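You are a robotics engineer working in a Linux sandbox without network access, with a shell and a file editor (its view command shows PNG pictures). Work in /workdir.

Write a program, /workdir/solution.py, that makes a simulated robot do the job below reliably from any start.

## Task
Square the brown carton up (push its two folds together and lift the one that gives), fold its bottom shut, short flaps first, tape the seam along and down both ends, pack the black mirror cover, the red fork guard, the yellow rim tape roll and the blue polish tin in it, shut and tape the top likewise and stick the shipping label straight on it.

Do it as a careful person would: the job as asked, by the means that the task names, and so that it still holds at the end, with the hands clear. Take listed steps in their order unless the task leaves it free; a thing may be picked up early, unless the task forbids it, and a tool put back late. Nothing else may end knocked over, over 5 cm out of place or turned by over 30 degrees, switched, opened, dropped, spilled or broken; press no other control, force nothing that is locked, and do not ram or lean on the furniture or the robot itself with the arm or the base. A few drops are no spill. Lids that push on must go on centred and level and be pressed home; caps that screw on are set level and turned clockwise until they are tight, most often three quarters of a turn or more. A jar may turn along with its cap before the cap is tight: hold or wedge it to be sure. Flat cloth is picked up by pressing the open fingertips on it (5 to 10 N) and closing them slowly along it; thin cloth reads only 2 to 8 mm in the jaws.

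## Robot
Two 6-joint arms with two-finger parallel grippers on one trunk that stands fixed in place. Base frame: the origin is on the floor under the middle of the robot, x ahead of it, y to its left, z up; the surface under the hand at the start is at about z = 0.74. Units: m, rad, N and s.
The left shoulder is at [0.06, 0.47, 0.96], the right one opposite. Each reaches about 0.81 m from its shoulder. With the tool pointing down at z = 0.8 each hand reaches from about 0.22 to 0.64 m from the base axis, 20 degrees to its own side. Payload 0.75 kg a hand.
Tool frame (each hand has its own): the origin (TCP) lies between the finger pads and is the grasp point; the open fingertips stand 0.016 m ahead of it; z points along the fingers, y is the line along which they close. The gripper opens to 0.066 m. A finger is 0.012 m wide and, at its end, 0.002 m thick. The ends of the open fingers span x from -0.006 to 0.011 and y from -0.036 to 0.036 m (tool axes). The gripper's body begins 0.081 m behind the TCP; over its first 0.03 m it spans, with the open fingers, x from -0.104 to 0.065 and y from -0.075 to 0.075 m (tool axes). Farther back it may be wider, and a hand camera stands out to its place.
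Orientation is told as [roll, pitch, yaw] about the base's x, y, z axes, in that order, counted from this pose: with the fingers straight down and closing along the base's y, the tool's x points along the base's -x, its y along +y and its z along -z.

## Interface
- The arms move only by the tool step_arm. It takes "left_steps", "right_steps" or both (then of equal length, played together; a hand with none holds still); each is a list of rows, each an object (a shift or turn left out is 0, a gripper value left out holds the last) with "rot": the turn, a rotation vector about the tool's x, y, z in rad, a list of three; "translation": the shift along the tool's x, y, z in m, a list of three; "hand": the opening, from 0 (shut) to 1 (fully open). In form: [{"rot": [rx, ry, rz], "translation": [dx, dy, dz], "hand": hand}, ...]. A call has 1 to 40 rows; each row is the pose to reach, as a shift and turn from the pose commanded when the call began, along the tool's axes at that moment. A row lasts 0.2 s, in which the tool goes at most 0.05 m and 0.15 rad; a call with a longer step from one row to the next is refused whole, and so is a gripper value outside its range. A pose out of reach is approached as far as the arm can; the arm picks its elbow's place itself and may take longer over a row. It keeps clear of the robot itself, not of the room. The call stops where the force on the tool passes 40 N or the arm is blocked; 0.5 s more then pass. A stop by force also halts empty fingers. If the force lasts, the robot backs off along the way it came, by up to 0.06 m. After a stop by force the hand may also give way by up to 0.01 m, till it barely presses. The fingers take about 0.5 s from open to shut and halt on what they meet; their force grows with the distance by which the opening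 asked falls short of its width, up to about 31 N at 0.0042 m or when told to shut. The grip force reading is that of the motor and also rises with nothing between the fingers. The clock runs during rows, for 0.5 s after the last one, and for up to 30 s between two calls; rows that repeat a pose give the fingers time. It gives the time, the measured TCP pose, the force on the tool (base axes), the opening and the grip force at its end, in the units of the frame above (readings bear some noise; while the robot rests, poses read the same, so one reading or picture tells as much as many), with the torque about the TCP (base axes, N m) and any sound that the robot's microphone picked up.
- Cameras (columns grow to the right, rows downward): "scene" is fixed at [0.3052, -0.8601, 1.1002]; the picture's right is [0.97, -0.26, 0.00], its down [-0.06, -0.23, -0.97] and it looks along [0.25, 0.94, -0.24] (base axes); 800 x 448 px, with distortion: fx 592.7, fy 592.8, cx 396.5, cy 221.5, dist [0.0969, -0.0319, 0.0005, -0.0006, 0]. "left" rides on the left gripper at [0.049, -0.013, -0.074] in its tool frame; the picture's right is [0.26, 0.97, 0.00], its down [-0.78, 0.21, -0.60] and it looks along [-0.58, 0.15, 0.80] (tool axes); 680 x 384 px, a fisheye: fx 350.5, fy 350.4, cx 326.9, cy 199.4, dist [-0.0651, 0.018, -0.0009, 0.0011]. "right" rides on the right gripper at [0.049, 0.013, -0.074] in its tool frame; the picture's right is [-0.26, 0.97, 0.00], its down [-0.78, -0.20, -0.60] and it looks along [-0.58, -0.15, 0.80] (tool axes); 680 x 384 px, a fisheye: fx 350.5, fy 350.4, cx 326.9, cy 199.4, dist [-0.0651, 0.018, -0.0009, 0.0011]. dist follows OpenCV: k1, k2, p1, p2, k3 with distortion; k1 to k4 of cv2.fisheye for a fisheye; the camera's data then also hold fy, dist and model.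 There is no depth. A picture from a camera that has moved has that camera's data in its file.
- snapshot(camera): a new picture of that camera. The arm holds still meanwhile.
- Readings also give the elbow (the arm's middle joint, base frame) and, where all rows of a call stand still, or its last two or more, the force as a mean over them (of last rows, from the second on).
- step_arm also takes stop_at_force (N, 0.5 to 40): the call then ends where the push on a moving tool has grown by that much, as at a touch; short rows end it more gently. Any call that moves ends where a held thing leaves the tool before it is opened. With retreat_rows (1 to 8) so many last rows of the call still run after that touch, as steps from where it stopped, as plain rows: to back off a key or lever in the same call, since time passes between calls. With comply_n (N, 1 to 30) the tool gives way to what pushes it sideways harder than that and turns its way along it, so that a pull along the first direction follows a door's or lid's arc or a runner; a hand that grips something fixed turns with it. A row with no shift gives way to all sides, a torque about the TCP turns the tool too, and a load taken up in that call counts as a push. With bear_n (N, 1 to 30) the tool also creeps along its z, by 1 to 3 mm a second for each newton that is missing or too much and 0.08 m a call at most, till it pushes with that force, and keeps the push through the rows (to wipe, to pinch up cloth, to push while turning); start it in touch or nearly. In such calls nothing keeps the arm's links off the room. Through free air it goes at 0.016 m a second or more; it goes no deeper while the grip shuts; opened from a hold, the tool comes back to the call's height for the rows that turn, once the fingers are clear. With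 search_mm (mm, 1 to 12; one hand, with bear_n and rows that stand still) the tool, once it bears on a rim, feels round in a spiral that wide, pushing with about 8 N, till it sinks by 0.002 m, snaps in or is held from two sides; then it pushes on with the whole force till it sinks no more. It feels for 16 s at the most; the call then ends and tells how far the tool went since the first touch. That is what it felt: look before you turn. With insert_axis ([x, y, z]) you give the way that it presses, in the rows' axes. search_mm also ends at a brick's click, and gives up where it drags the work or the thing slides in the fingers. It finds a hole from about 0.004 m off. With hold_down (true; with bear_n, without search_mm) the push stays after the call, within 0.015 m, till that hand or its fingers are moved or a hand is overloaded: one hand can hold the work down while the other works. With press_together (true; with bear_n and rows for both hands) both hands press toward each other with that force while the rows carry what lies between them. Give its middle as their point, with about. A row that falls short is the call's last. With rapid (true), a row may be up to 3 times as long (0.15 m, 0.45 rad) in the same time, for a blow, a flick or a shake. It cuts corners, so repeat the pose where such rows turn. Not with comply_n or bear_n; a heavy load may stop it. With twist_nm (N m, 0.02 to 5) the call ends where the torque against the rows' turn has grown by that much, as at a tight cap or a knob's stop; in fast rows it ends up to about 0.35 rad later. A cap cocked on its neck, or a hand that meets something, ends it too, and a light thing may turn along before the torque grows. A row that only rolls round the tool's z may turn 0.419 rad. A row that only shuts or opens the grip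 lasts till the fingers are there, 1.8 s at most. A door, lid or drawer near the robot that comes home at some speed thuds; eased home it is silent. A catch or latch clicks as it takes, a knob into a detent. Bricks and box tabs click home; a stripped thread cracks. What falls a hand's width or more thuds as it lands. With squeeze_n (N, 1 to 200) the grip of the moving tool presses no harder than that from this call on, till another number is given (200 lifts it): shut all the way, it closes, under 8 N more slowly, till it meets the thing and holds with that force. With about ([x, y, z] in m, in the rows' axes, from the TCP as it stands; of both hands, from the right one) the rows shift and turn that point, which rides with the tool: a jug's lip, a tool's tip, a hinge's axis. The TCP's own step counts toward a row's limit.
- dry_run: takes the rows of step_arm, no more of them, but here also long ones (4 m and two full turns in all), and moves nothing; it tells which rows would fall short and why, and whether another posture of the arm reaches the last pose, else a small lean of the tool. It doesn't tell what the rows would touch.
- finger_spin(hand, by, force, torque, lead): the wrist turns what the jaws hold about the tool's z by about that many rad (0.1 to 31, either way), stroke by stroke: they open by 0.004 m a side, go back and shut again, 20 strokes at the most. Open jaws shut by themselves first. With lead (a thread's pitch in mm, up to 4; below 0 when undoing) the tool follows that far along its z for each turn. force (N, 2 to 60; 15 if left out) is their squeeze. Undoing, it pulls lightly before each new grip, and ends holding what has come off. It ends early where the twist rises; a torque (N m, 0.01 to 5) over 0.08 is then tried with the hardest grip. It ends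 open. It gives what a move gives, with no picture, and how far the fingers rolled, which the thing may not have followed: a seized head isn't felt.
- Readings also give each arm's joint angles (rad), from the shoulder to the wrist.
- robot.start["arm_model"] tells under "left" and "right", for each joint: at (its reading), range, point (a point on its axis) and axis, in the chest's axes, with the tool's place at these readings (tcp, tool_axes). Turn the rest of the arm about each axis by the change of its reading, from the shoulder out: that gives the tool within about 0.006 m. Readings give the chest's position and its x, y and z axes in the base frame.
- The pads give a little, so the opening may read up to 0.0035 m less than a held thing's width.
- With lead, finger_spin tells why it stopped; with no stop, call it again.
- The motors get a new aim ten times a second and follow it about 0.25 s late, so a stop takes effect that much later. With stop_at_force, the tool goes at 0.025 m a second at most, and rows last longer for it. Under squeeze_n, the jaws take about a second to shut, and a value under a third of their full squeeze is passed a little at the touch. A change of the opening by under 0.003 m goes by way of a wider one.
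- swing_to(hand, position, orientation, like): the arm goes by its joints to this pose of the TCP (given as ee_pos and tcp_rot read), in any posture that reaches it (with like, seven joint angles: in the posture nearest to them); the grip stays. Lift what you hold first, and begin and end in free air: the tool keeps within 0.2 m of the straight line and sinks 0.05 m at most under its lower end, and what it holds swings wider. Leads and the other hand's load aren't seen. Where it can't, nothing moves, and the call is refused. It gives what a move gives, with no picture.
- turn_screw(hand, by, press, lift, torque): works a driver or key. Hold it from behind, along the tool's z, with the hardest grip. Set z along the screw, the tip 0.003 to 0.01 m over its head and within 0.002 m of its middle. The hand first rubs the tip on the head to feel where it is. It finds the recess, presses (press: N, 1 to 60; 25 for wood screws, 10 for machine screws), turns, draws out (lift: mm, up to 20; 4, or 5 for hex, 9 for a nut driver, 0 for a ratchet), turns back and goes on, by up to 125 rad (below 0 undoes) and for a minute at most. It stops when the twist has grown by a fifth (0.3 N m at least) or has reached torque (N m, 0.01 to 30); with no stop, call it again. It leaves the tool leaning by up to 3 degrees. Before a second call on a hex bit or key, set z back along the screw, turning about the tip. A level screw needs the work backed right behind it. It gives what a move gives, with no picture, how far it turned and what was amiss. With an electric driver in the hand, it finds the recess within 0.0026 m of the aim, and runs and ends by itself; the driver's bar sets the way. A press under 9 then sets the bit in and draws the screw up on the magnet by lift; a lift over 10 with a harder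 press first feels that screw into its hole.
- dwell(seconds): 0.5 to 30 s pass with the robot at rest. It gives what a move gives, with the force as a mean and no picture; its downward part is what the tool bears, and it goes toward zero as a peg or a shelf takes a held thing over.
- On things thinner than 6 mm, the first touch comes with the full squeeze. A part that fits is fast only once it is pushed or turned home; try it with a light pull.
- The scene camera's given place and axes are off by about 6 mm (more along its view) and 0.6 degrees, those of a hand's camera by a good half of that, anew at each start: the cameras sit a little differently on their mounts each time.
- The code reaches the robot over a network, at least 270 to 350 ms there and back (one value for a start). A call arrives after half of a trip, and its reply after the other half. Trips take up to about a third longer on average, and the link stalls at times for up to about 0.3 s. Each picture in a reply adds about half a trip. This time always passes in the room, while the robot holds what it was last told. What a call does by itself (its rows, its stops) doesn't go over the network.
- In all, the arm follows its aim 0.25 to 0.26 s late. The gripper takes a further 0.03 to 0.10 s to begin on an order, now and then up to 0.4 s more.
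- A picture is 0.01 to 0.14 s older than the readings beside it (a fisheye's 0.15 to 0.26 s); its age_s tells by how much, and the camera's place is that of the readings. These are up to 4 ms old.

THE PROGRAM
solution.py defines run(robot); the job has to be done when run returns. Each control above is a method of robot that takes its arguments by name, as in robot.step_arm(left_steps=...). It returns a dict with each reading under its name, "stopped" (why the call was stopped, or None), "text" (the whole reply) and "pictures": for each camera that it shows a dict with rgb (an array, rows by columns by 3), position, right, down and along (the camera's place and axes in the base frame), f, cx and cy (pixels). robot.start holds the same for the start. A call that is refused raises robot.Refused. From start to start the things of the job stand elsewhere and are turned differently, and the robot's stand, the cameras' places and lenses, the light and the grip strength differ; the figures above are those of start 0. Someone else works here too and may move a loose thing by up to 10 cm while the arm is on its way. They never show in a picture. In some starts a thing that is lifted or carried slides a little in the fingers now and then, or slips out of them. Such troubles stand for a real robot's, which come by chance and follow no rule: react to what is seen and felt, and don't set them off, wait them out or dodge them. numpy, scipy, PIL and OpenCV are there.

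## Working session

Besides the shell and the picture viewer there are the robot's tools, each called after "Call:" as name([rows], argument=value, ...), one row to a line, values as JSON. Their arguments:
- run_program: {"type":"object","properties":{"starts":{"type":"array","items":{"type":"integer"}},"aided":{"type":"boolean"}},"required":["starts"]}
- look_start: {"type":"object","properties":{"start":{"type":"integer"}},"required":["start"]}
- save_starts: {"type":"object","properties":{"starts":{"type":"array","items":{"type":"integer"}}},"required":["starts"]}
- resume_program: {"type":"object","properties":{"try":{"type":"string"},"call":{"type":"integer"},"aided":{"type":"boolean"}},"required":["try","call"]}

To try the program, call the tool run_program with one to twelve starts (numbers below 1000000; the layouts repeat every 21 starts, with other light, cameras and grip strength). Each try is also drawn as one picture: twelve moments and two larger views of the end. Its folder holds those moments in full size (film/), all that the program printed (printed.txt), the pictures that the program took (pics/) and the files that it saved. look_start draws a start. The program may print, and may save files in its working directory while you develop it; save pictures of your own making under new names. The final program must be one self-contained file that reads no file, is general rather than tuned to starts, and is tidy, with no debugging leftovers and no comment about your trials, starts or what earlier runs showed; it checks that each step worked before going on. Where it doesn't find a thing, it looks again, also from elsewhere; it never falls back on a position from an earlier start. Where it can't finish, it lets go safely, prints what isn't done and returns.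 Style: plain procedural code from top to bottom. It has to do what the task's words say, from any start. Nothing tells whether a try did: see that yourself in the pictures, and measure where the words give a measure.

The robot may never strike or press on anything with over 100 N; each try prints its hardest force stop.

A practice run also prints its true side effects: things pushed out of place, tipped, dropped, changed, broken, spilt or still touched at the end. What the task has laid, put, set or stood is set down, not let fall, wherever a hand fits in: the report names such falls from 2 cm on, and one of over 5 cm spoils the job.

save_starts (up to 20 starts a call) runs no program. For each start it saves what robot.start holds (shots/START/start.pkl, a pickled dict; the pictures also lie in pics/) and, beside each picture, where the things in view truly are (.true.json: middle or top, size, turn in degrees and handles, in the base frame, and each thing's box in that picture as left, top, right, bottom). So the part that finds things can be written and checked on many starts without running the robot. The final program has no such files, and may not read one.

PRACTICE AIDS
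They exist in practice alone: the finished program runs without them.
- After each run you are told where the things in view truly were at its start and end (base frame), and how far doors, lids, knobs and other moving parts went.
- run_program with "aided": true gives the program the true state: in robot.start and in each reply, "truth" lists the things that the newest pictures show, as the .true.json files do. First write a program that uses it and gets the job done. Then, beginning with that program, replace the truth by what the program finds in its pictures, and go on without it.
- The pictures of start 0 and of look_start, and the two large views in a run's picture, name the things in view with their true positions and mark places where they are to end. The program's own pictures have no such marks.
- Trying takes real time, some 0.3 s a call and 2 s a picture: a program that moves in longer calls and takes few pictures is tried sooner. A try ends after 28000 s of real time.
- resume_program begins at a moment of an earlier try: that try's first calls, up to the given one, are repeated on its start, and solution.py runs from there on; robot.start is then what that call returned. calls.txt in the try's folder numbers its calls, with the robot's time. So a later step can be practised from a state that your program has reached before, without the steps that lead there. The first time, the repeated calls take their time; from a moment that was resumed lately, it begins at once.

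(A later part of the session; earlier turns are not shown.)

```bash
cd /workdir; ls; cat mk; wc -l src/*.py; cat src/a_base.py
```

```text
__pycache__
cals.py
col.py
dev.py
ex_lib.py
exp.py
exp_flip.py
exp_pack.py
exp_put.py
exp_splay.py
exp_sq.py
exp_tape1.py
exp_tape2.py
exp_topflaps.py
lay.py
lg
mk
mm.py
mont.py
old
pics
runs
scan.py
shots
solution.py
src
start0
tmp
tv.py
#!/bin/bash
# ./mk [run call]
cd /workdir; cat src/[a-y]*.py src/z_dev.py > dev.py; cat dev.py cals.py ex_lib.py exp.py > solution.py
if [ -n "$1" ]; then python3 - $1 $2 >> solution.py <<'PY'
import sys,glob
f=glob.glob('runs/%s*/state_%s.pkl'%tuple(sys.argv[1:3]))
print('BASE=%s'%sys.argv[2])
if f: print('SAVED=%r'%open(f[0],'rb').read())
else: print('no saved state',file=sys.stderr)
PY
fi
python3 -m py_compile solution.py
  335 src/a_base.py
  289 src/b_vision.py
  276 src/c_find.py
  223 src/d_steps.py
  163 src/e_tape.py
  141 src/f_pack.py
   46 src/g_run.py
   83 src/z_dev.py
 1556 total
from itertools import combinations, product
from types import SimpleNamespace

import cv2
import numpy as np
from scipy.optimize import least_squares
from scipy.spatial.transform import Rotation

X, Y, Z = np.eye(3)
SIDE = {"left": 1, "right": -1}
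TABLE = 0.74
LONG, SHORT = 0.105, 0.075               # half the carton's inner length and width
CARD, FLAP = 0.0035, 0.075               # the card's thickness and a flap's length
UPRIGHT, UPTURNED = 0.8425, 0.9165       # height of the carton's upper rim, on its bottom and on its open top flaps
GUN_ROLL, GUN_ROLLER, GUN_HANDLE = np.array([[0.0345, 0.0095, 0], [0.1415, -0.049, 0], [-0.089, -0.018, 0]])    # x to its nose, z along its hub
GUN_WEIGHT = 3.7
HIDDEN = -4.0                            # brightness below which a pixel stands for something that is not in view
CELL = 0.005
MAP_X, MAP_Y = np.arange(0.05, 0.85, CELL), np.arange(-0.55, 0.7, CELL)
DOWN = np.diag([-1.0, 1.0, -1.0])        # tool axes with the fingers straight down
ROLLED = np.diag([-1.0, -1.0, 1.0])      # half a turn about the fingers
OPENING = 0.066
TIP, CAMERA_EDGE, BACK_EDGE = np.array([[0.0042, 0, 0.016], [0.0094, 0, 0.016], [-0.001, 0, 0.016]])    # the fingers' ends
HAND_BLOCKS = np.array([[[-0.012, -0.05, -0.04], [0.014, 0.05, 0.016]], [[-0.035, -0.075, -0.111], [0.035, 0.075, -0.04]],
                        [[0.035, -0.03, -0.1], [0.065, 0.03, -0.066]], [[-0.113, -0.025, -0.14], [-0.06, 0.025, -0.094]],
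                        [[-0.035, -0.035, -0.23], [0.035, 0.035, -0.111]]])       # fingers, rail, camera, bracket, wrist
JOINT_RANGE = np.array([[-3.0, 3.0], [-1.78, 1.19], [0.33, 3.07], [-3.0, 3.0], [-1.8, 2.16], [-3.0, 3.0]])
FRICTION = np.radians([0.25, 0.48, 0.47, 0.12, 0.11, 0.28])     # how far each joint trails its command
STIFFNESS = np.array([66.0, 220.0, 195.0, 45.0, 80.0, 8.0])     # N m per rad
SAG = np.array([0.0, 6.8, 6.0, 2.0, 2.0, 0.0])                  # N at the tool that each joint's servo does not carry

state = SimpleNamespace()


class Trouble(Exception):
    """A step that did not work and cannot be mended."""


# ---------------------------------------------------------------- geometry

def vec(*a):
    return np.array(a, float)


def unit(v):
    return np.asarray(v, float) / np.linalg.norm(v)


def turn(axis, degrees):
    return Rotation.from_rotvec(unit(axis) * np.radians(degrees)).as_matrix()


def rotvec(R):
    return Rotation.from_matrix(R).as_rotvec()


def from_rotvec(v):
    return Rotation.from_rotvec(v).as_matrix()


def heading(v):
    return np.degrees(np.arctan2(v[1], v[0]))


def level(degrees):
    return leaning(X, Y, degrees)


def leaning(a, b, degrees):
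    """The direction a, leant toward b."""
    return a * np.cos(np.radians(degrees)) + b * np.sin(np.radians(degrees))


def wrap(degrees, period=360):
    return (degrees + period / 2) % period - period / 2


def tool_axes(along, x):
    """Tool axes with the fingers along `along` and the camera's side toward `x`."""
    z = unit(along)
    y = unit(np.cross(z, x))
    return np.column_stack([np.cross(y, z), y, z])


def inward(out, slope, down=-Z):
    """Tool axes for a hand that comes from the side `out`, sloping down, with its camera underneath."""
    return tool_axes(leaning(-out, down, slope), leaning(down, out, slope))


def between(a, b, t):
    return a[0] + (b[0] - a[0]) * t, a[1] @ from_rotvec(rotvec(a[1].T @ b[1]) * t)


def placed(point, R, target):
    """The tool pose with axes R that has `point` (tool frame) at `target`."""
    return target - R @ point, R


def shifted(pose, by):
    return pose[0] + by, pose[1]


# ---------------------------------------------------------------- kinematics

def spin_z(a):
    return np.array([[np.cos(a), -np.sin(a), 0], [np.sin(a), np.cos(a), 0], [0, 0, 1]])


def spin_y(a):
    return np.array([[np.cos(a), 0, np.sin(a)], [0, 1, 0], [-np.sin(a), 0, np.cos(a)]])


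def forward(hand, q):
    s = SIDE[hand]
    R = spin_z(-s * q[0]) @ spin_y(q[1])
    p = vec(0.06, 0.47 * s, 0.96) + R @ vec(0.0595, 0, 0.3)
    R = R @ spin_y(q[2])
    p = p + 0.3 * R[:, 2]
    R = R @ spin_z(-s * q[3]) @ spin_y(q[4]) @ spin_z(-s * q[5])
    return p + 0.1997 * R[:, 2], R


def flipped(q):
    """The same pose with the wrist bent the other way."""
    return q * vec(1, 1, 1, 1, -1, 1) + vec(0, 0, 0, np.pi, 0, np.pi)


def inverse(hand, pose, near=None):
    """Joint angles for a pose (the arm stretched where it is too far), wrist posture nearest to `near`."""
    p, R = pose
    s = SIDE[hand]
    w = p - 0.1997 * R[:, 2] - vec(0.06, 0.47 * s, 0.96)
    waist, out = np.arctan2(w[1], w[0]), np.hypot(w[0], w[1])
    upper, crank = np.hypot(0.0595, 0.3), np.arctan2(0.0595, 0.3)
    bend = np.arccos(np.clip((w @ w - upper ** 2 - 0.09) / (0.6 * upper), -1, 1))
    shoulder = np.arctan2(out, w[2]) - np.arctan2(0.3 * np.sin(bend), upper + 0.3 * np.cos(bend)) - crank
    M = (spin_z(waist) @ spin_y(shoulder + bend + crank)).T @ R
    q = vec(-s * waist, shoulder, bend + crank, -s * np.arctan2(M[1, 2], M[0, 2]),
            np.arccos(np.clip(M[2, 2], -1, 1)), -s * np.arctan2(M[2, 1], -M[2, 0]))
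    if near is None:
        return q
    options = [near + wrap(o - near, 2 * np.pi) for o in (q, flipped(q))]
    return min(options, key=lambda o: np.abs(o - near).sum())


def strain(hand, q, push):
    """How far the command must lead each joint to carry the arm and to exert this force and torque."""
    p, R = forward(hand, q)
    moved = [forward(hand, q + 1e-5 * e) for e in np.eye(6)]
    levers = np.array([[*(a - p), *(B @ R.T)[[2, 0, 1], [1, 2, 0]]] for a, B in moved]) / 1e-5
    return (levers @ push + levers[:, 2] * SAG) / STIFFNESS


def wrench(push=()):
    """A force, or a force and a torque, as six numbers."""
    return np.r_[push, np.zeros(6)][:6]


def joint_room(q):
    """How far the joints are from their ends; below 0 the pose is out of reach."""
    return min((q - JOINT_RANGE[:, 0]).min(), (JOINT_RANGE[:, 1] - q).min())


# ---------------------------------------------------------------- motion

def read_joints(hand):
    reply = state.reply
    pose = np.array(reply[hand + "_ee_pos"]), Rotation.from_euler("xyz", reply[hand + "_tcp_rot"]).as_matrix() @ DOWN
    return inverse(hand, pose, np.delete(np.array(reply[hand + "_joint angles"]), 2))


def where(hand):
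    """The true pose of a hand."""
    return forward(hand, read_joints(hand) + state.arm[hand].offset)


def aim(hand):
    """The true pose that a hand was last sent to."""
    return forward(hand, state.arm[hand].target)


def width(hand):
    return state.reply[hand + "_width"]


def lag(hand):
    """How far a hand is from where it was sent."""
    return np.linalg.norm(where(hand)[0] - aim(hand)[0])


def begin(robot):
    state.robot, state.reply, state.white, state.box = robot, robot.start, {}, None
    state.arm = {hand: SimpleNamespace(offset=np.zeros(6), mount=np.zeros(6), load=[]) for hand in SIDE}
    for hand in SIDE:
        take_stock(hand)


def take_stock(hand):
    """Take the place where the arm has come to rest as its aim and its command."""
    arm = state.arm[hand]
    arm.command = forward(hand, read_joints(hand))
    arm.target = read_joints(hand) + arm.offset
    arm.strain, arm.way, arm.push = np.zeros((3, 6))


def lead(hand, pose, push, near=None):
    """The command that brings the soft joints to a true pose, pushing with a force there."""
    arm = state.arm[hand]
    q = inverse(hand, pose, near)
    bend = strain(hand, q, push)
    arm.way = np.clip(arm.way + (q + bend - arm.target - arm.strain) / np.radians(0.12), -1, 1)
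    arm.target, arm.strain, arm.push = q, bend, push
    return q + bend - arm.offset + FRICTION * arm.way


def joint_path(hand, poses, near):
    """Joint angles along a list of poses, begun in the posture nearest to `near`."""
    path = [inverse(hand, poses[0][:2], near)]
    for a, b in zip(poses, poses[1:]):
        parts = 1 + int(np.linalg.norm(rotvec(a[1].T @ b[1])) / 0.2 + np.linalg.norm(b[0] - a[0]) / 0.06)
        for t in np.linspace(0, 1, parts + 1)[1:]:
            path.append(inverse(hand, between(a, b, t), path[-1]))
    return path


def room(hand, poses):
    """The least room that the joints have along a list of poses, and the posture to begin it in."""
    q = inverse(hand, poses[0][:2])
    paths = [joint_path(hand, poses, near) for near in (q, wrap(flipped(q), 2 * np.pi))]
    return max(((min(0.3, *map(joint_room, path)), path[0]) for path in paths), key=lambda found: found[0])


def swing(hand, *poses):
    """Go by the joints through free air to the first pose, in a posture that suits the others; this sets the command afresh."""
    q = lead(hand, poses[0][:2], wrench(*poses[0][2:]), room(hand, poses)[1])
    state.arm[hand].command = p, R = forward(hand, q)
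    state.reply = state.robot.swing_to(hand=hand, position=p.tolist(), like=np.insert(q, 2, 0.0).tolist(),
                                       orientation=Rotation.from_matrix(R @ DOWN).as_euler("xyz").tolist())


def play(commands, grip, options):
    """Send commanded poses as rows. Returns False where the robot stopped short of them."""
    for first in range(0, len(next(iter(commands.values()))), 40):
        steps = {}
        for hand, poses in commands.items():
            p0, R0 = state.arm[hand].command
            opening = {"hand": grip[hand]} if hand in grip else {}
            steps[hand + "_steps"] = [dict(rot=rotvec(R0.T @ R).tolist(), translation=(R0.T @ (p - p0)).tolist(), **opening)
                                      for p, R in poses[first:first + 40]]
            state.arm[hand].command = poses[first:first + 40][-1]
        state.reply = state.robot.step_arm(**steps, **options)
        if state.reply["stopped"] or "out of reach" in state.reply["text"]:
            for hand in commands:
                take_stock(hand)
            return False
    return True


def go(ways, grip=None, pace=0.03, rest=0, **options):
    """Lead the hands side by side through lists of true poses, at `pace` metres a row.

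    A pose may have a third member, the force with which the tool is to push there."""
    ways = {hand: [(*aim(hand), state.arm[hand].push)] + [(*pose[:2], wrench(*pose[2:])) for pose in way] for hand, way in ways.items()}
    commands = {hand: [] for hand in ways}
    for k in range(1, len(next(iter(ways.values())))):
        legs = {hand: way[k - 1:k + 1] for hand, way in ways.items()}
        rows = max(max((np.linalg.norm(b[0] - a[0]) + 0.002 * np.linalg.norm((b[2] - a[2])[:3])) / pace,
                       np.linalg.norm(rotvec(a[1].T @ b[1])) / min(0.11, 6 * pace)) for a, b in legs.values())
        for t in np.linspace(0, 1, max(1, int(np.ceil(rows - 1e-6))) + 1)[1:]:
            steps = {hand: (commands[hand][-1] if commands[hand] else state.arm[hand].command,
                            forward(hand, lead(hand, between(a, b, t), a[2] + (b[2] - a[2]) * t, state.arm[hand].target)))
                     for hand, (a, b) in legs.items()}
            parts = 1 + int(max(max(np.linalg.norm(b[0] - a[0]) / 0.048, np.linalg.norm(rotvec(a[1].T @ b[1])) / 0.145)
                                for a, b in steps.values()))
            for hand, (a, b) in steps.items():
                commands[hand] += [between(a, b, (i + 1) / parts) for i in range(parts)]
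    return play({hand: poses + poses[-1:] * rest for hand, poses in commands.items()}, grip or {}, options)


def move(hand, *poses, grip=None, **options):
    return go({hand: list(poses)}, None if grip is None else {hand: grip}, **options)


def set_grip(hand, opening, **options):
    return play({hand: [state.arm[hand].command]}, {hand: opening}, options)


def both(pose, *stages, **options):
    """Lead both hands through pose(side, *stage) for each stage."""
    return go({hand: [pose(s, *stage) for stage in stages] for hand, s in SIDE.items()}, **options)


def headroom(hand, pose):
    """How far a hand and its load are above the things on the table, the robot's stand, the leaflet and the carton."""
    corners = [corner for low, high in HAND_BLOCKS for corner in product(*zip(low, high))]
    x, y, z = (pose[0] + np.array(corners + list(state.arm[hand].load)) @ pose[1].T).T
    top = np.maximum(np.where(x < 0.2, 0.85, 0.82), np.minimum(TABLE + 1.8 * (x - 0.6), 1.02) * (y > -0.13))
    if state.box:
        top = np.maximum(top, state.box.top * (np.hypot(x - state.box.at[0], y - state.box.at[1]) < 0.18))
    return (z - top).min()


def way_out(hand, pose, share):
    """Poses that lead from a pose up into free air and a share of the way to the hand's own side."""
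    above = shifted(pose, Z * max(0.0, 0.015 - headroom(hand, pose[:2])))
    return [above, shifted(above, share * (vec(0.3, 0.42 * SIDE[hand], 1.1) - above[0]))]


def travel(hand, *poses):
    """Bring a hand through free air to the first pose, in a posture that suits the others too."""
    plans = []
    for out, back in ((0, 0), (0.2, 0.2), (0.5, 0), (0, 0.5), (0.5, 0.5), (1, 0.5), (0.5, 1), (1, 1)):
        leave, enter = way_out(hand, aim(hand), out), way_out(hand, poses[0], back)[::-1]
        path = joint_path(hand, [aim(hand)] + leave, state.arm[hand].target)
        spare, q = room(hand, enter + list(poses))
        above = min(headroom(hand, forward(hand, on_way)) for on_way in np.linspace(path[-1], q, 14))
        plans.append((min(above, 0) + min(spare, 0.03) / 4 + min(0.03, *map(joint_room, path)) / 4, leave, enter))
    for _, leave, enter in sorted(plans, key=lambda plan: -round(plan[0], 3)):
        if np.linalg.norm(leave[1][0] - aim(hand)[0]) > 0.002:
            move(hand, *leave, pace=0.04)
        try:
            swing(hand, *enter, *poses)
        except state.robot.Refused:
            continue
        return np.linalg.norm(enter[0][0] - poses[0][0]) < 0.002 or move(hand, enter[1], poses[0], pace=0.04)
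    raise Trouble(f"the {hand} arm finds no way")


def travel_both(pose, *stages):
    for hand, s in SIDE.items():
        travel(hand, *[pose(s, *stage) for stage in stages])


def park(hand):
    travel(hand, (vec(0.3, 0.42 * SIDE[hand], 1.04), DOWN))
```

```bash
cd /workdir; cat src/b_vision.py src/c_find.py
```

```text
# ---------------------------------------------------------------- cameras

def nominal_mount(hand):
    s = SIDE[hand]
    along = unit(vec(-0.577, 0.153 * s, 0.802))
    right = unit(np.cross(np.cross(along, vec(0.256 * s, 0.9666, 0)), along))
    return vec(0.0487, -0.0128 * s, -0.0738), np.column_stack([right, np.cross(along, right), along])


def mount(hand, error):
    p, R = nominal_mount(hand)
    return p + error[:3], from_rotvec(error[3:]) @ R


def camera_pose(view, offset, mount_error):
    p, R = forward(view.hand, view.joints + offset)
    at, axes = mount(view.hand, mount_error)
    return p + R @ at, R @ axes


def look(hand):
    """A picture from a hand's camera, with its true pose and its colours relative to the table's green."""
    picture = state.robot.snapshot(camera=hand)["pictures"][hand]
    at, axes = nominal_mount(hand)
    R = Rotation.from_matrix(np.column_stack([picture["right"], picture["down"], picture["along"]])).as_matrix() @ axes.T
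    view = SimpleNamespace(hand=hand, lens=picture, joints=inverse(hand, (picture["position"] - R @ at, R), read_joints(hand)))
    view.pose = camera_pose(view, state.arm[hand].offset, state.arm[hand].mount)
    view.rgb = cv2.GaussianBlur(picture["rgb"].astype(np.float32), (0, 0), 0.8)
    logs = np.log(cv2.GaussianBlur(view.rgb, (0, 0), 0.9) + 4)
    tone = np.dstack([logs[..., 0] - logs[..., 1], logs[..., 2] - logs[..., 1], logs[..., 1]])
    if hand not in state.white:
        green = (tone[..., 0] < -0.1) & (tone[..., 1] < -0.04) & (view.rgb[..., 1] > 45)
        state.white[hand] = np.median(tone[green], axis=0)
    view.tone = tone - state.white[hand].astype(np.float32)
    return view


def hide_fingers(view, opening):
    """Blank out the hand's own fingers and the dark corners of the picture."""
    at, axes = mount(view.hand, state.arm[view.hand].mount)
    hidden = np.ones(view.tone.shape[:2], np.uint8)
    cv2.circle(hidden, (round(view.lens["cx"]), round(view.lens["cy"])), 350, 0, -1)
    for s in (1, -1):
        for t in np.arange(0, 0.07, 0.005):
            corners = [vec(x, s * (opening / 2 + y), 0.016 - k) for k in (t, t + 0.005)
                       for x in (-0.001 - 0.354 * k, 0.0094 + 0.158 * k) for y in (0, 0.002 + 0.554 * k)]
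            cv2.fillConvexPoly(hidden, cv2.convexHull(project(view, np.array(corners), (at, axes)).astype(np.int32)), 1)
    view.tone[cv2.dilate(hidden, np.ones((9, 9))) > 0] = -9
    return view


def is_table(tone):
    return (np.hypot(tone[..., 0], tone[..., 1]) < 0.13) & (tone[..., 2] > -1.0)


def is_card(tone):
    return (tone[..., 0] > 0.37) & (tone[..., 0] < 0.66) & (tone[..., 1] < -0.05) & (tone[..., 1] > -0.4)


def is_carton(tone):
    """Card or tape."""
    return (tone[..., 0] > 0.37) & (tone[..., 0] < 1.0) & (tone[..., 1] < -0.03) & (tone[..., 1] > -1.2)


def project(view, points, pose=None):
    p, R = pose or view.pose
    c, k = view.lens, view.lens["dist"]
    Q = (np.atleast_2d(points) - p) @ R
    r = np.hypot(Q[:, 0], Q[:, 1]) + 1e-12
    t = np.arctan2(r, Q[:, 2])
    t2 = np.minimum(t * t, 2.5)
    s = t * (1 + t2 * (k[0] + t2 * (k[1] + t2 * (k[2] + t2 * k[3])))) / r
    return np.column_stack([Q[:, 0] * s * c["f"] + c["cx"], Q[:, 1] * s * c["fy"] + c["cy"]])


def rays(view, pixels):
    c, k = view.lens, view.lens["dist"]
    pixels = np.atleast_2d(pixels)
    x, y = (pixels[:, 0] - c["cx"]) / c["f"], (pixels[:, 1] - c["cy"]) / c["fy"]
    t = d = np.hypot(x, y) + 1e-12
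    for _ in range(10):
        t = d / (1 + t ** 2 * (k[0] + t ** 2 * (k[1] + t ** 2 * (k[2] + t ** 2 * k[3]))))
    return np.column_stack([x / d * np.sin(t), y / d * np.sin(t), np.cos(t)]) @ view.pose[1].T


def on_level(view, pixels, z):
    d = rays(view, pixels)
    return view.pose[0] + d * ((z - view.pose[0][2]) / np.minimum(d[:, 2], -1e-3))[:, None]


def sample(image, pixels, outside=0.0):
    """Picture values at an array of pixels (rows by columns by 2)."""
    pixels = pixels.astype(np.float32)
    return cv2.remap(image, pixels[..., 0], pixels[..., 1], cv2.INTER_LINEAR, borderValue=(outside,) * 3)


def dotted(lines, spacing=0.006):
    """Points along lines (from, to, outward) with each point's direction and outward side."""
    parts = []
    for a, b, out in lines:
        n = max(3, int(np.linalg.norm(b - a) / spacing))
        parts.append((np.linspace(a, b, n), np.tile(unit(b - a), (n, 1)), np.tile(out, (n, 1))))
    return [np.concatenate(column) for column in zip(*parts)]


def find_edges(view, dots, reach, strength, pose=None):
    """Seek the edge across each dot, up to `reach` pixels away. Gives its pixel, its normal and whether it was found.

    strength(rgb, tone) scores each place of the profiles, which run outward in half pixels."""
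    points, along, out = dots
    middle = project(view, points, pose)
    normal = (project(view, points + along * 1e-4, pose) - middle)[:, ::-1] * vec(1, -1)
    normal /= np.linalg.norm(normal, axis=1, keepdims=True) + 1e-12
    normal *= np.where(((project(view, points + out * 1e-4, pose) - middle) * normal).sum(1) < 0, -1, 1)[:, None]
    steps = np.arange(-reach - 8, reach + 8.1, 0.5)
    pixels = middle[:, None] + normal[:, None] * steps[None, :, None]
    score = strength(sample(view.rgb, pixels), sample(view.tone, pixels, -9.0))
    k, best = np.arange(len(points)), score[:, 16:-16].argmax(1) + 16
    a, b, c = score[k, best - 1], score[k, best], score[k, best + 1]
    fine = np.where((a > 0) & (c > 0), np.clip((a - c) / np.minimum(2 * (a - 2 * b + c), -1e-6), -1, 1), 0)
    return middle + normal * (steps[best] + 0.5 * fine)[:, None], normal, b > 1


def misfit(view, points, edges, pose=None):
    pixels, normal, found = edges
    return ((project(view, points, pose) - pixels) * normal).sum(1) * found


def ahead(profiles, pixels):
    """The profiles' values so many pixels farther out."""
    return np.roll(profiles, -int(2 * pixels), axis=1)


def fall(profiles):
    return ahead(profiles, -1) - ahead(profiles, 1)


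def card_on_table(rgb, tone):
    card, table = is_card(tone), is_table(tone)
    return fall(rgb[..., 0]) / 10 * (ahead(card, -3) & ahead(card, -5) & (ahead(table, 3) | ahead(table, 6)))


def finger_edge(rgb, tone):
    light = rgb.max(2)
    return -fall(light) / 8 * (ahead(tone[..., 2], -3) < -0.55)


# ---------------------------------------------------------------- calibration

def finger_dots():
    """Outline of the open fingertips, in the tool frame."""
    lines = []
    for s in (1, -1):
        back, a, b, pad = (vec(x, y * s, z) for x, y, z in ((0.014, 0.0487, -0.012), (0.0094, 0.0331, 0.016),
                                                          (-0.001, 0.033, 0.016), (-0.0116, 0.0359, -0.014)))
        lines += [(0.8 * a + 0.2 * b, 0.2 * a + 0.8 * b, vec(0, -s, 1)), (0.9 * b + 0.1 * pad, pad, vec(-1, -s, 0)),
                  (0.9 * a + 0.1 * back, back, vec(1, 0, 0.5))]
    return dotted(lines, 0.0015)


def flat_dots(place):
    """Outline of the flat carton's upper face; place is (x, y, heading from its right fold to its left)."""
    lines = [(vec(-0.1795, -0.045, 0.0128), vec(-0.1795, 0.045, 0.0128), -X)]
    for s in (1, -1):
        lines += [(vec(0.173, 0.123 * s, 0.0075), vec(0.037, 0.123 * s, 0.012), Y * s),
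                  (vec(0.023, 0.1266 * s, 0.0128), vec(-0.17, 0.1266 * s, 0.0128), Y * s),
                  (vec(0.1785, 0.055 * s, 0.0072), vec(0.1785, 0.118 * s, 0.0072), X),
                  (vec(-0.1756, 0.058 * s, 0.0128), vec(-0.1756, 0.12 * s, 0.0128), -X)]
    points, along, out = (a @ spin_z(np.radians(place[2])).T for a in dotted(lines))
    return points + vec(place[0], place[1], TABLE), along, out


def survey(views, test, z):
    """Maps of the table at height z, in which `test` holds and in which bare table shows in some view. Rows go along x."""
    grid = np.dstack([*np.meshgrid(MAP_X, MAP_Y, indexing="ij"), np.full((len(MAP_X), len(MAP_Y)), z)])
    tones = np.array([sample(view.tone, project(view, grid.reshape(-1, 3)).reshape(*grid.shape[:2], 2), -9.0) for view in views])
    return test(tones).any(0), is_table(tones).any(0)


def rough_place(views, z, half, angles):
    """Where an oblong of card with these half sides lies at height z, to a centimetre or two, or None."""
    card, table = survey(views, is_carton, z)
    votes = np.where(table, -1, card).astype(np.float32)
    dx, dy = np.meshgrid(*[np.arange(-56, 57) * CELL] * 2, indexing="ij")
    best = (0.3, None)
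    for angle in angles:
        a, b = level(angle)[:2]
        beyond = np.maximum(np.abs(dx * a + dy * b) - half[0], np.abs(dy * a - dx * b) - half[1])
        kernel = (beyond < 0) - 0.7 * ((beyond > 0) & (beyond < 0.03))
        score = cv2.filter2D(votes, -1, (kernel / (beyond < 0).sum()).astype(np.float32), borderType=cv2.BORDER_CONSTANT)
        i, j = np.unravel_index(score.argmax(), score.shape)
        if score[i, j] > best[0]:
            best = (score[i, j], vec(MAP_X[i], MAP_Y[j], angle))
    return best[1]


def rough_flat(views):
    return rough_place(views, TABLE + 0.01, (0.179, 0.125), range(30, 151, 3))


def facing(hand, R, target, distance):
    """The tool pose with axes R whose camera looks at `target`, drawn toward the shoulder till it is in reach."""
    at, axes = nominal_mount(hand)
    pose = placed(at + axes[:, 2] * distance, R, target)
    home = vec(0.33, 0.33 * SIDE[hand], 1.0)
    for t in np.linspace(0, 1, 21):
        trial = pose[0] + (home - pose[0]) * t, R
        if joint_room(inverse(hand, trial)) > 0.1:
            break
    return trial


def mount_shift(views):
    """How the camera sits on its hand, from the fingertips' outline in the mean of the pictures."""
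    mean = SimpleNamespace(lens=views[0].lens, rgb=np.mean([v.rgb for v in views], 0), tone=np.mean([v.tone for v in views], 0))
    dots, error = finger_dots(), np.zeros(6)
    for reach in (25, 14, 6, 3):
        edges = find_edges(mean, dots, reach, finger_edge, mount(views[0].hand, error))
        error = least_squares(lambda e: np.r_[misfit(mean, dots[0], edges, mount(views[0].hand, e)), e[:3] / 0.002, e[3:] / 0.003],
                              error, loss="soft_l1").x
    return error, lambda e: misfit(mean, dots[0], edges, mount(views[0].hand, e))


def fit_arms(views, place):
    """Joint offsets, camera mounts and the flat carton's place from pictures of it. Also gives each picture's fit."""
    fingers = {hand: mount_shift([v for v in views if v.hand == hand]) for hand in SIDE}
    part = {"left": slice(3, 15), "right": slice(15, 27)}
    spread = np.r_[np.radians([0.6, 0.6, 0.6, 2.5, 1.5, 3.0]), [0.004] * 3, [0.006] * 3]
    x = np.r_[place, np.zeros(6), fingers["left"][0], np.zeros(6), fingers["right"][0]]

    def pose(view, x):
        return camera_pose(view, x[part[view.hand]][:6], x[part[view.hand]][6:])

    def errors(x):
        points = flat_dots(x[:3])[0]
        return np.concatenate([misfit(v, points, e, pose(v, x)) * 0.5 for v, e in zip(views, edges)]
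                              + [np.r_[fingers[hand][1](x[part[hand]][6:]), x[part[hand]] / spread] for hand in SIDE])

    for reach in (45, 25, 12, 5, 3):
        dots = flat_dots(x[:3])
        edges = [find_edges(v, dots, reach, card_on_table, pose(v, x)) for v in views]
        x = least_squares(errors, x, loss="soft_l1", f_scale=max(1.0, reach / 10), max_nfev=8,
                          x_scale=np.r_[0.01, 0.01, 1, spread, spread]).x
    dots = flat_dots(x[:3])
    edges = [find_edges(v, dots, 20, card_on_table, pose(v, x)) for v in views]
    fits = [(np.abs(misfit(v, dots[0], e, pose(v, x)))[e[2]] < 2.5).sum() / max(e[2].sum(), 20) for v, e in zip(views, edges)]
    return x[:3], {hand: x[part[hand]] for hand in SIDE}, np.array(fits)


def overview():
    """Pictures of the whole table from above."""
    views = []
    for y, yaw in ((0.36, 0), (0.2, -35)):
        go({hand: [(vec(0.38, y * s, 1.06), turn(Z, yaw * s) @ turn(Y, 25) @ DOWN)] for hand, s in SIDE.items()}, rest=1)
        views += [look(hand) for hand in SIDE]
    return views


def calibrate():
    """Learn the arms' true joint angles and camera mounts from the flat carton, and keep the pictures. Gives the carton's place."""
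    for hand in SIDE:
        swing(hand, (vec(0.33, 0.36 * SIDE[hand], 1.06), DOWN))
    for _ in range(3):
        wide = overview()
        place = rough_flat(wide)
        if place is None:
            continue
        views = []
        for hand, s in SIDE.items():
            move("right" if hand == "left" else "left", (vec(0.3, -0.42 * s, 1.04), DOWN))
            for lean, pitch, roll in ((55, 0, -20), (50, -15, -90), (20, 15, -80), (5, 20, 0), (30, 0, 50), (60, 10, 60)):
                R = turn(X, -lean * s) @ turn(Y, pitch) @ DOWN @ turn(Z, roll * s)
                pose = facing(hand, R, vec(place[0], place[1], TABLE), 0.33)
                move(hand, (np.maximum(pose[0], vec(0.24, -1, 0.89)), R), rest=1)
                views.append(look(hand))
        move("right", (vec(0.3, -0.42, 1.04), DOWN))
        place, arms, fits = fit_arms(views, place)
        if fits.min() > 0.6:
            for hand in SIDE:
                arm = state.arm[hand]
                arm.offset, arm.mount = arms[hand][:6], arms[hand][6:]
                arm.target = arm.target + arm.offset
            for view in wide + views:
                view.pose = camera_pose(view, state.arm[view.hand].offset, state.arm[view.hand].mount)
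            state.views = [hide_fingers(view, OPENING) for view in wide + views]
            return place
    raise Trouble("the flat carton was not found")


# ---------------------------------------------------------------- shapes in pictures

def block(middle, a, b, c):
    """Corners of a block with the half edges a, b and c."""
    return middle + np.array(list(product((1, -1), repeat=3))) @ np.array([a, b, c])


def drum(middle, radius, half):
    """Points on the rims of a cylinder that stands along z."""
    return middle + np.array([radius * level(a) + s * half * Z for a in range(0, 360, 20) for s in (1, -1)])


def outline(view, solids):
    """Dots on the outline of some convex solids, as (weights of their corners, direction, outward side)."""
    corners = np.concatenate(solids)
    seen = (corners - view.pose[0]) @ view.pose[1]
    flat = (seen[:, :2] / np.maximum(seen[:, 2:], 0.02)).astype(np.float32)
    ends = np.cumsum([len(solid) for solid in solids])
    hulls = [end - len(solid) + cv2.convexHull(flat[end - len(solid):end], returnPoints=False).ravel() for solid, end in zip(solids, ends)]
    dots, pick = [], np.eye(len(corners))
    for hull in hulls:
        for i, j in zip(hull, np.roll(hull, -1)):
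            length, out = np.linalg.norm(corners[j] - corners[i]), unit((flat[j] - flat[i])[::-1] * vec(1, -1))
            for t in np.linspace(0, 1, 2 * round(length / 0.005) + 1)[1::2]:
                weights = (1 - t) * pick[i] + t * pick[j]
                spot = weights @ seen
                beside = tuple(spot[:2] / max(spot[2], 0.02) + 0.008 * out)
                if all(cv2.pointPolygonTest(flat[other], beside, False) < 0 for other in hulls):
                    dots.append((weights, (corners[j] - corners[i]) / length, view.pose[1][:, :2] @ out))
    return [np.array(column) for column in zip(*dots)]


def rim_of(test):
    """An edge strength for find_edges: the step in colour where `test` ceases to hold."""
    def strength(rgb, tone):
        inside, outside = test(tone), ~test(tone) & (tone[..., 2] > HIDDEN)
        step = ahead(rgb, -4) - ahead(rgb, 4)
        slope = (fall(rgb) * step).sum(2) / (np.linalg.norm(step, axis=2) + 1)
        return slope / 6 * (ahead(inside, -3) & ahead(inside, -5) & ahead(outside, 3) & ahead(outside, 5))
    return strength


def fit_shape(views, shape, start, spread, test):
    """The numbers x, near `start`, for which the solids shape(x) match the pictures, and the share of the outline that agrees."""
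    def errors(x):
        corners = np.concatenate(shape(x))
        return np.concatenate([misfit(v, dots[0] @ corners, e) for v, dots, e in zip(views, outlines, edges)])

    x, spread = np.array(start, float), np.array(spread, float)
    for reach in (36, 20, 10, 5, 3, 20):
        outlines = [outline(v, shape(x)) for v in views]
        edges = [find_edges(v, (dots[0] @ np.concatenate(shape(x)), *dots[1:]), reach, rim_of(test)) for v, dots in zip(views, outlines)]
        found = np.concatenate([e[2] for e in edges])
        agreeing = (np.abs(errors(x))[found] < 3).sum() / max(found.sum(), 0.25 * len(found))
        x = least_squares(lambda x: np.r_[errors(x) / 2, (x - start) / spread], x, x_scale=spread, max_nfev=8,
                          loss="cauchy" if agreeing > 0.5 else "soft_l1").x
    return x, agreeing


def patches(view, test, z):
    """Each patch of a colour that shows whole, laid on the level z: its middle, the way it is longest, its length and its width."""
    mask = cv2.morphologyEx(test(view.tone).astype(np.uint8), cv2.MORPH_OPEN, np.ones((3, 3)))
    mask = cv2.morphologyEx(mask, cv2.MORPH_CLOSE, np.ones((5, 5)))
    unseen = cv2.dilate((view.tone[..., 2] <= HIDDEN).astype(np.uint8), np.ones((5, 5)), borderValue=1)
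    found = []
    for contour in cv2.findContours(mask, cv2.RETR_EXTERNAL, cv2.CHAIN_APPROX_NONE)[0]:
        pixels = contour[:, 0]
        if len(pixels) > 40 and unseen[pixels[:, 1], pixels[:, 0]].sum() < 4:
            points = on_level(view, pixels, z)[:, :2]
            (x, y), sides, angle = cv2.minAreaRect(points.astype(np.float32))
            found.append(SimpleNamespace(at=vec(x, y, z), along=level(angle + 90 * (sides[1] > sides[0])), length=max(sides), width=min(sides),
                                         pixels=pixels, points=points))
    return [patch for patch in found if 0.18 < patch.at[0] < 0.85 and abs(patch.at[1]) < 0.68]


def tones_at(view, points):
    """The colours at those of the points that show in the picture."""
    tone = sample(view.tone, project(view, points)[None], -9.0)[0]
    return tone[tone[:, 2] > HIDDEN]


# ---------------------------------------------------------------- the carton

def standing_shape(x, rim):
    """Solids of the standing carton; x holds its place, heading and skew, then the near, far, left and right flaps' angles."""
    at, d, n = vec(x[0], x[1], rim), level(x[2]), level(x[2] - 90 + x[3])
    down = Z * (TABLE - rim) / 2
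    solids = [np.vstack([block(at + down, d * LONG, n * (SHORT + CARD), down), block(at + down, d * (LONG + CARD), n * SHORT, down)])]
    for angle, out, hinge, side in zip(x[4:], (d, -d, n, -n), (LONG, LONG, SHORT, SHORT), (n * 0.0715, n * 0.0715, d * 0.102, d * 0.102)):
        up = leaning(Z, -out, angle)
        middle = at + out * (hinge + CARD / 2) + up * FLAP / 2 - Z * CARD * (hinge == LONG)
        solids.append(block(middle, up * FLAP / 2, side, leaning(out, Z, angle) * CARD / 2))
    return solids


def lying_shape(x):
    """The carton lying on a long wall; x holds the place that it had when flat and how far its walls are raised."""
    u = level(x[2])
    left, rise = vec(x[0], x[1], TABLE) + 0.179 * u, 0.148 * leaning(-u, Z, x[3])
    edge = np.array([left, left - 0.21 * u, left - 0.21 * u + rise, left + rise])
    edge = np.vstack([edge, edge + 0.007 * Z])
    return [np.vstack([edge + s * 0.125 * np.cross(u, Z) for s in (1, -1)])]


def carton_at(x, y, angle, rim, flaps, skew=0.0):
    """The standing carton: the middle of its rim, the ways to its near end and to its left side, and its flaps' angles."""
    top = rim + FLAP * np.cos(np.radians(min(np.abs(flaps).min(), 90)))
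    return SimpleNamespace(at=vec(x, y, rim), d=level(angle), n=level(angle - 90), angle=angle, skew=skew, flaps=np.array(flaps, float), top=top)


def fit_standing(views, box):
    """The carton as the pictures show it, near where `box` says, or None."""
    start = np.r_[box.at[:2], box.angle, box.skew, box.flaps]
    x, agreeing = fit_shape(views, lambda x: standing_shape(x, box.at[2]), start, [0.03, 0.03, 10, 6, 8, 8, 8, 8], is_carton)
    return carton_at(*x[:3], box.at[2], x[4:], x[3]) if agreeing > 0.6 else None


def see(hand):
    return hide_fingers(look(hand), width(hand))


def sight(hand, target, azimuth, elevation, distance):
    """A pose within reach from which the hand's camera looks at `target`, as nearly as may be in the given way."""
    at, axes = nominal_mount(hand)
    home = heading(target - vec(0.06, 0.47 * SIDE[hand], 0))
    poses = []
    for drawn, lowered, roll in product((0, 0.5, 1), (0, 12, 24), (0, 30, -30, 60, -60, 90, -90, 130, -130, 180)):
        ahead_of = level(azimuth + drawn * wrap(home - azimuth))
        along = leaning(ahead_of, -Z, elevation - lowered)
        R = turn(along, roll) @ tool_axes(along, -ahead_of) @ tool_axes(axes[:, 2], X).T
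        pose = placed(at, R, target - distance * along)
        poses.append((min(room(hand, [pose])[0] - 0.12, 5 * headroom(hand, pose) - 0.05), pose))
        if poses[-1][0] > 0:
            break
    return max(poses, key=lambda scored: scored[0])[1]


def look_at(target, azimuths, elevation, distance):
    """Pictures of a place, one from each hand named in `azimuths`, with the fingers open."""
    for hand, azimuth in azimuths.items():
        travel(hand, sight(hand, target, azimuth, elevation, distance))
    go({hand: [aim(hand)] for hand in azimuths}, dict.fromkeys(azimuths, 1), rest=2)
    return [see(hand) for hand in azimuths]


def find_standing(box):
    """Look at the standing carton, which should be about as `box` says. Gives it as it is, or None."""
    state.box, at = box, box.at
    for azimuth, distance in ((65, 0.38), (40, 0.42), (90, 0.42)):
        views = look_at(vec(*at[:2], box.at[2] - 0.02), {"left": -azimuth, "right": azimuth}, 48, distance)
        found = fit_standing(views, box)
        if not found:
            rough = rough_place(views, TABLE + 0.05, (LONG + 0.01, SHORT + 0.01), box.angle + np.arange(-60, 61, 4))
            at = at if rough is None else rough
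            found = rough is not None and fit_standing(views, carton_at(*rough, box.at[2], box.flaps))
        if found:
            state.box = found
            return found
    return None


def refind(box, flaps=None):
    found = find_standing(box if flaps is None else carton_at(*box.at[:2], box.angle, box.at[2], flaps))
    if not found:
        raise Trouble("the carton does not stand as it should")
    return found


def fit_lying(views, place):
    x, agreeing = fit_shape(views, lying_shape, place, [0.03, 0.03, 10, 5], is_carton)
    return x if agreeing > 0.6 else None


def find_lying(place):
    """Look for the carton lying on a long wall, about at `place`. Gives its place and how far its walls are raised, or None."""
    at = place
    for azimuth in (65, 30, 90):
        views = look_at(vec(*at[:2], TABLE), {"left": -azimuth, "right": azimuth}, 52, 0.42)
        rough = rough_flat(views)
        if rough is not None:
            at = rough
            for raised in (2, 20, 40):
                found = fit_lying(views, np.r_[rough, raised])
                if found is not None:
                    return found
    return None


def free_table(place):
    """A map of how far each spot of the table is from the nearest thing, the flat carton at `place` apart."""
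    dx, dy = np.meshgrid(MAP_X - place[0], MAP_Y - place[1], indexing="ij")
    a, b = level(place[2])[:2]
    under = (np.abs(dx * a + dy * b) < 0.195) & (np.abs(dy * a - dx * b) < 0.14)
    free = cv2.morphologyEx((survey(state.views, is_carton, TABLE)[1] | under).astype(np.uint8), cv2.MORPH_CLOSE, np.ones((3, 3)))
    return CELL * (cv2.distanceTransform(free, cv2.DIST_L2, 5) - cv2.distanceTransform(1 - free, cv2.DIST_L2, 5))


def roomiest(free, places, corners, enough):
    """Of some places (x, y, heading), best first, the one that leaves an outline the most room, up to `enough`."""
    edge = np.concatenate([np.linspace(a, b, 16) for a, b in zip(corners, np.roll(corners, 1, axis=0))])

    def score(place):
        x, y = (edge @ turn(Z, place[2]).T)[:, :2].T + np.array(place)[:2, None]
        spare = free[np.searchsorted(MAP_X, x - CELL / 2), np.searchsorted(MAP_Y, y - CELL / 2)].min()
        return min(spare, enough) - 0.2 * np.linalg.norm(np.subtract(place, places[0]) * vec(1, 1, 0.002))
    return max(places, key=score)


# ---------------------------------------------------------------- the other things

def is_black(tone):
    return (tone[..., 2] < -0.75) & (tone[..., 2] > HIDDEN)


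def is_red(tone):
    return (tone[..., 0] > 1.1) & (tone[..., 1] > -0.1)


def is_yellow(tone):
    return (tone[..., 0] > 0.25) & (tone[..., 0] < 0.6) & (tone[..., 1] < -0.55) & (tone[..., 2] > HIDDEN)


def is_blue(tone):
    return (tone[..., 0] < 0.1) & (tone[..., 1] > 0.55)


def is_white(tone):
    return (np.hypot(tone[..., 0] - 0.25, tone[..., 1] - 0.14) < 0.15) & (tone[..., 2] > 0.05)


def is_tape(tone):
    return (tone[..., 0] > 0.52) & (tone[..., 0] < 1.1) & (tone[..., 1] < -0.28)


def spot(view, test, z, length, breadth):
    """The patch of this colour that has about this length and breadth, or None."""
    fitting = [p for p in patches(view, test, z) if -0.015 < p.length - length < 0.03 and -0.018 < p.width - breadth < 0.03]
    return min(fitting, key=lambda p: abs(p.length - length) + abs(p.width - breadth), default=None)


def spot_gun(view):
    """The tape gun lying on its side, by the red hub of its roll and its red handle, or None."""
    hub = spot(view, is_red, 0.794, 0.066, 0.066)
    handles = [p for p in patches(view, is_red, 0.769) if 0.11 < p.length < 0.16 and p.width < 0.05]
    for handle in handles if hub else ():
        angle = heading(hub.at - handle.at) - heading(GUN_ROLL - GUN_HANDLE)
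        if abs(np.linalg.norm((hub.at - handle.at)[:2]) - np.linalg.norm(GUN_ROLL - GUN_HANDLE)) < 0.012 and abs(wrap(heading(handle.along) - angle, 180)) < 10:
            return SimpleNamespace(at=vec(*hub.at[:2], 0.769) - turn(Z, angle) @ GUN_ROLL, angle=angle, handle=handle)
    return None


def seek(hand, what, spotter, places, distance):
    """Find a thing and measure it from close above: first where it was last seen, then from above each of some places."""
    known = next(filter(None, map(spotter, state.views[::-1])), None)
    targets = ([known.at] if known else []) + [vec(x, y, TABLE) for x, y in places]
    for k, target in enumerate(targets):
        far = distance if known and k == 0 else 0.38
        for _ in range(3):
            view, = look_at(target, {hand: heading(target - vec(0.06, 0.47 * SIDE[hand], 0))}, 80, far)
            state.views.append(view)
            thing = spotter(view)
            if not thing:
                break
            if far == distance and np.linalg.norm((thing.at - target)[:2]) < 0.03:
                return thing
            target, far = thing.at, distance
    raise Trouble(f"the {what} was not found")


def still_there(view, patch):
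    """Whether no bare table shows where a patch was."""
    inner = patch.at + 0.7 * (np.c_[patch.points, np.full(len(patch.points), patch.at[2])] - patch.at)
    tones = tones_at(view, inner)
    return len(tones) > 10 and (is_table(tones) & ~is_black(tones)).mean() < 0.1
```

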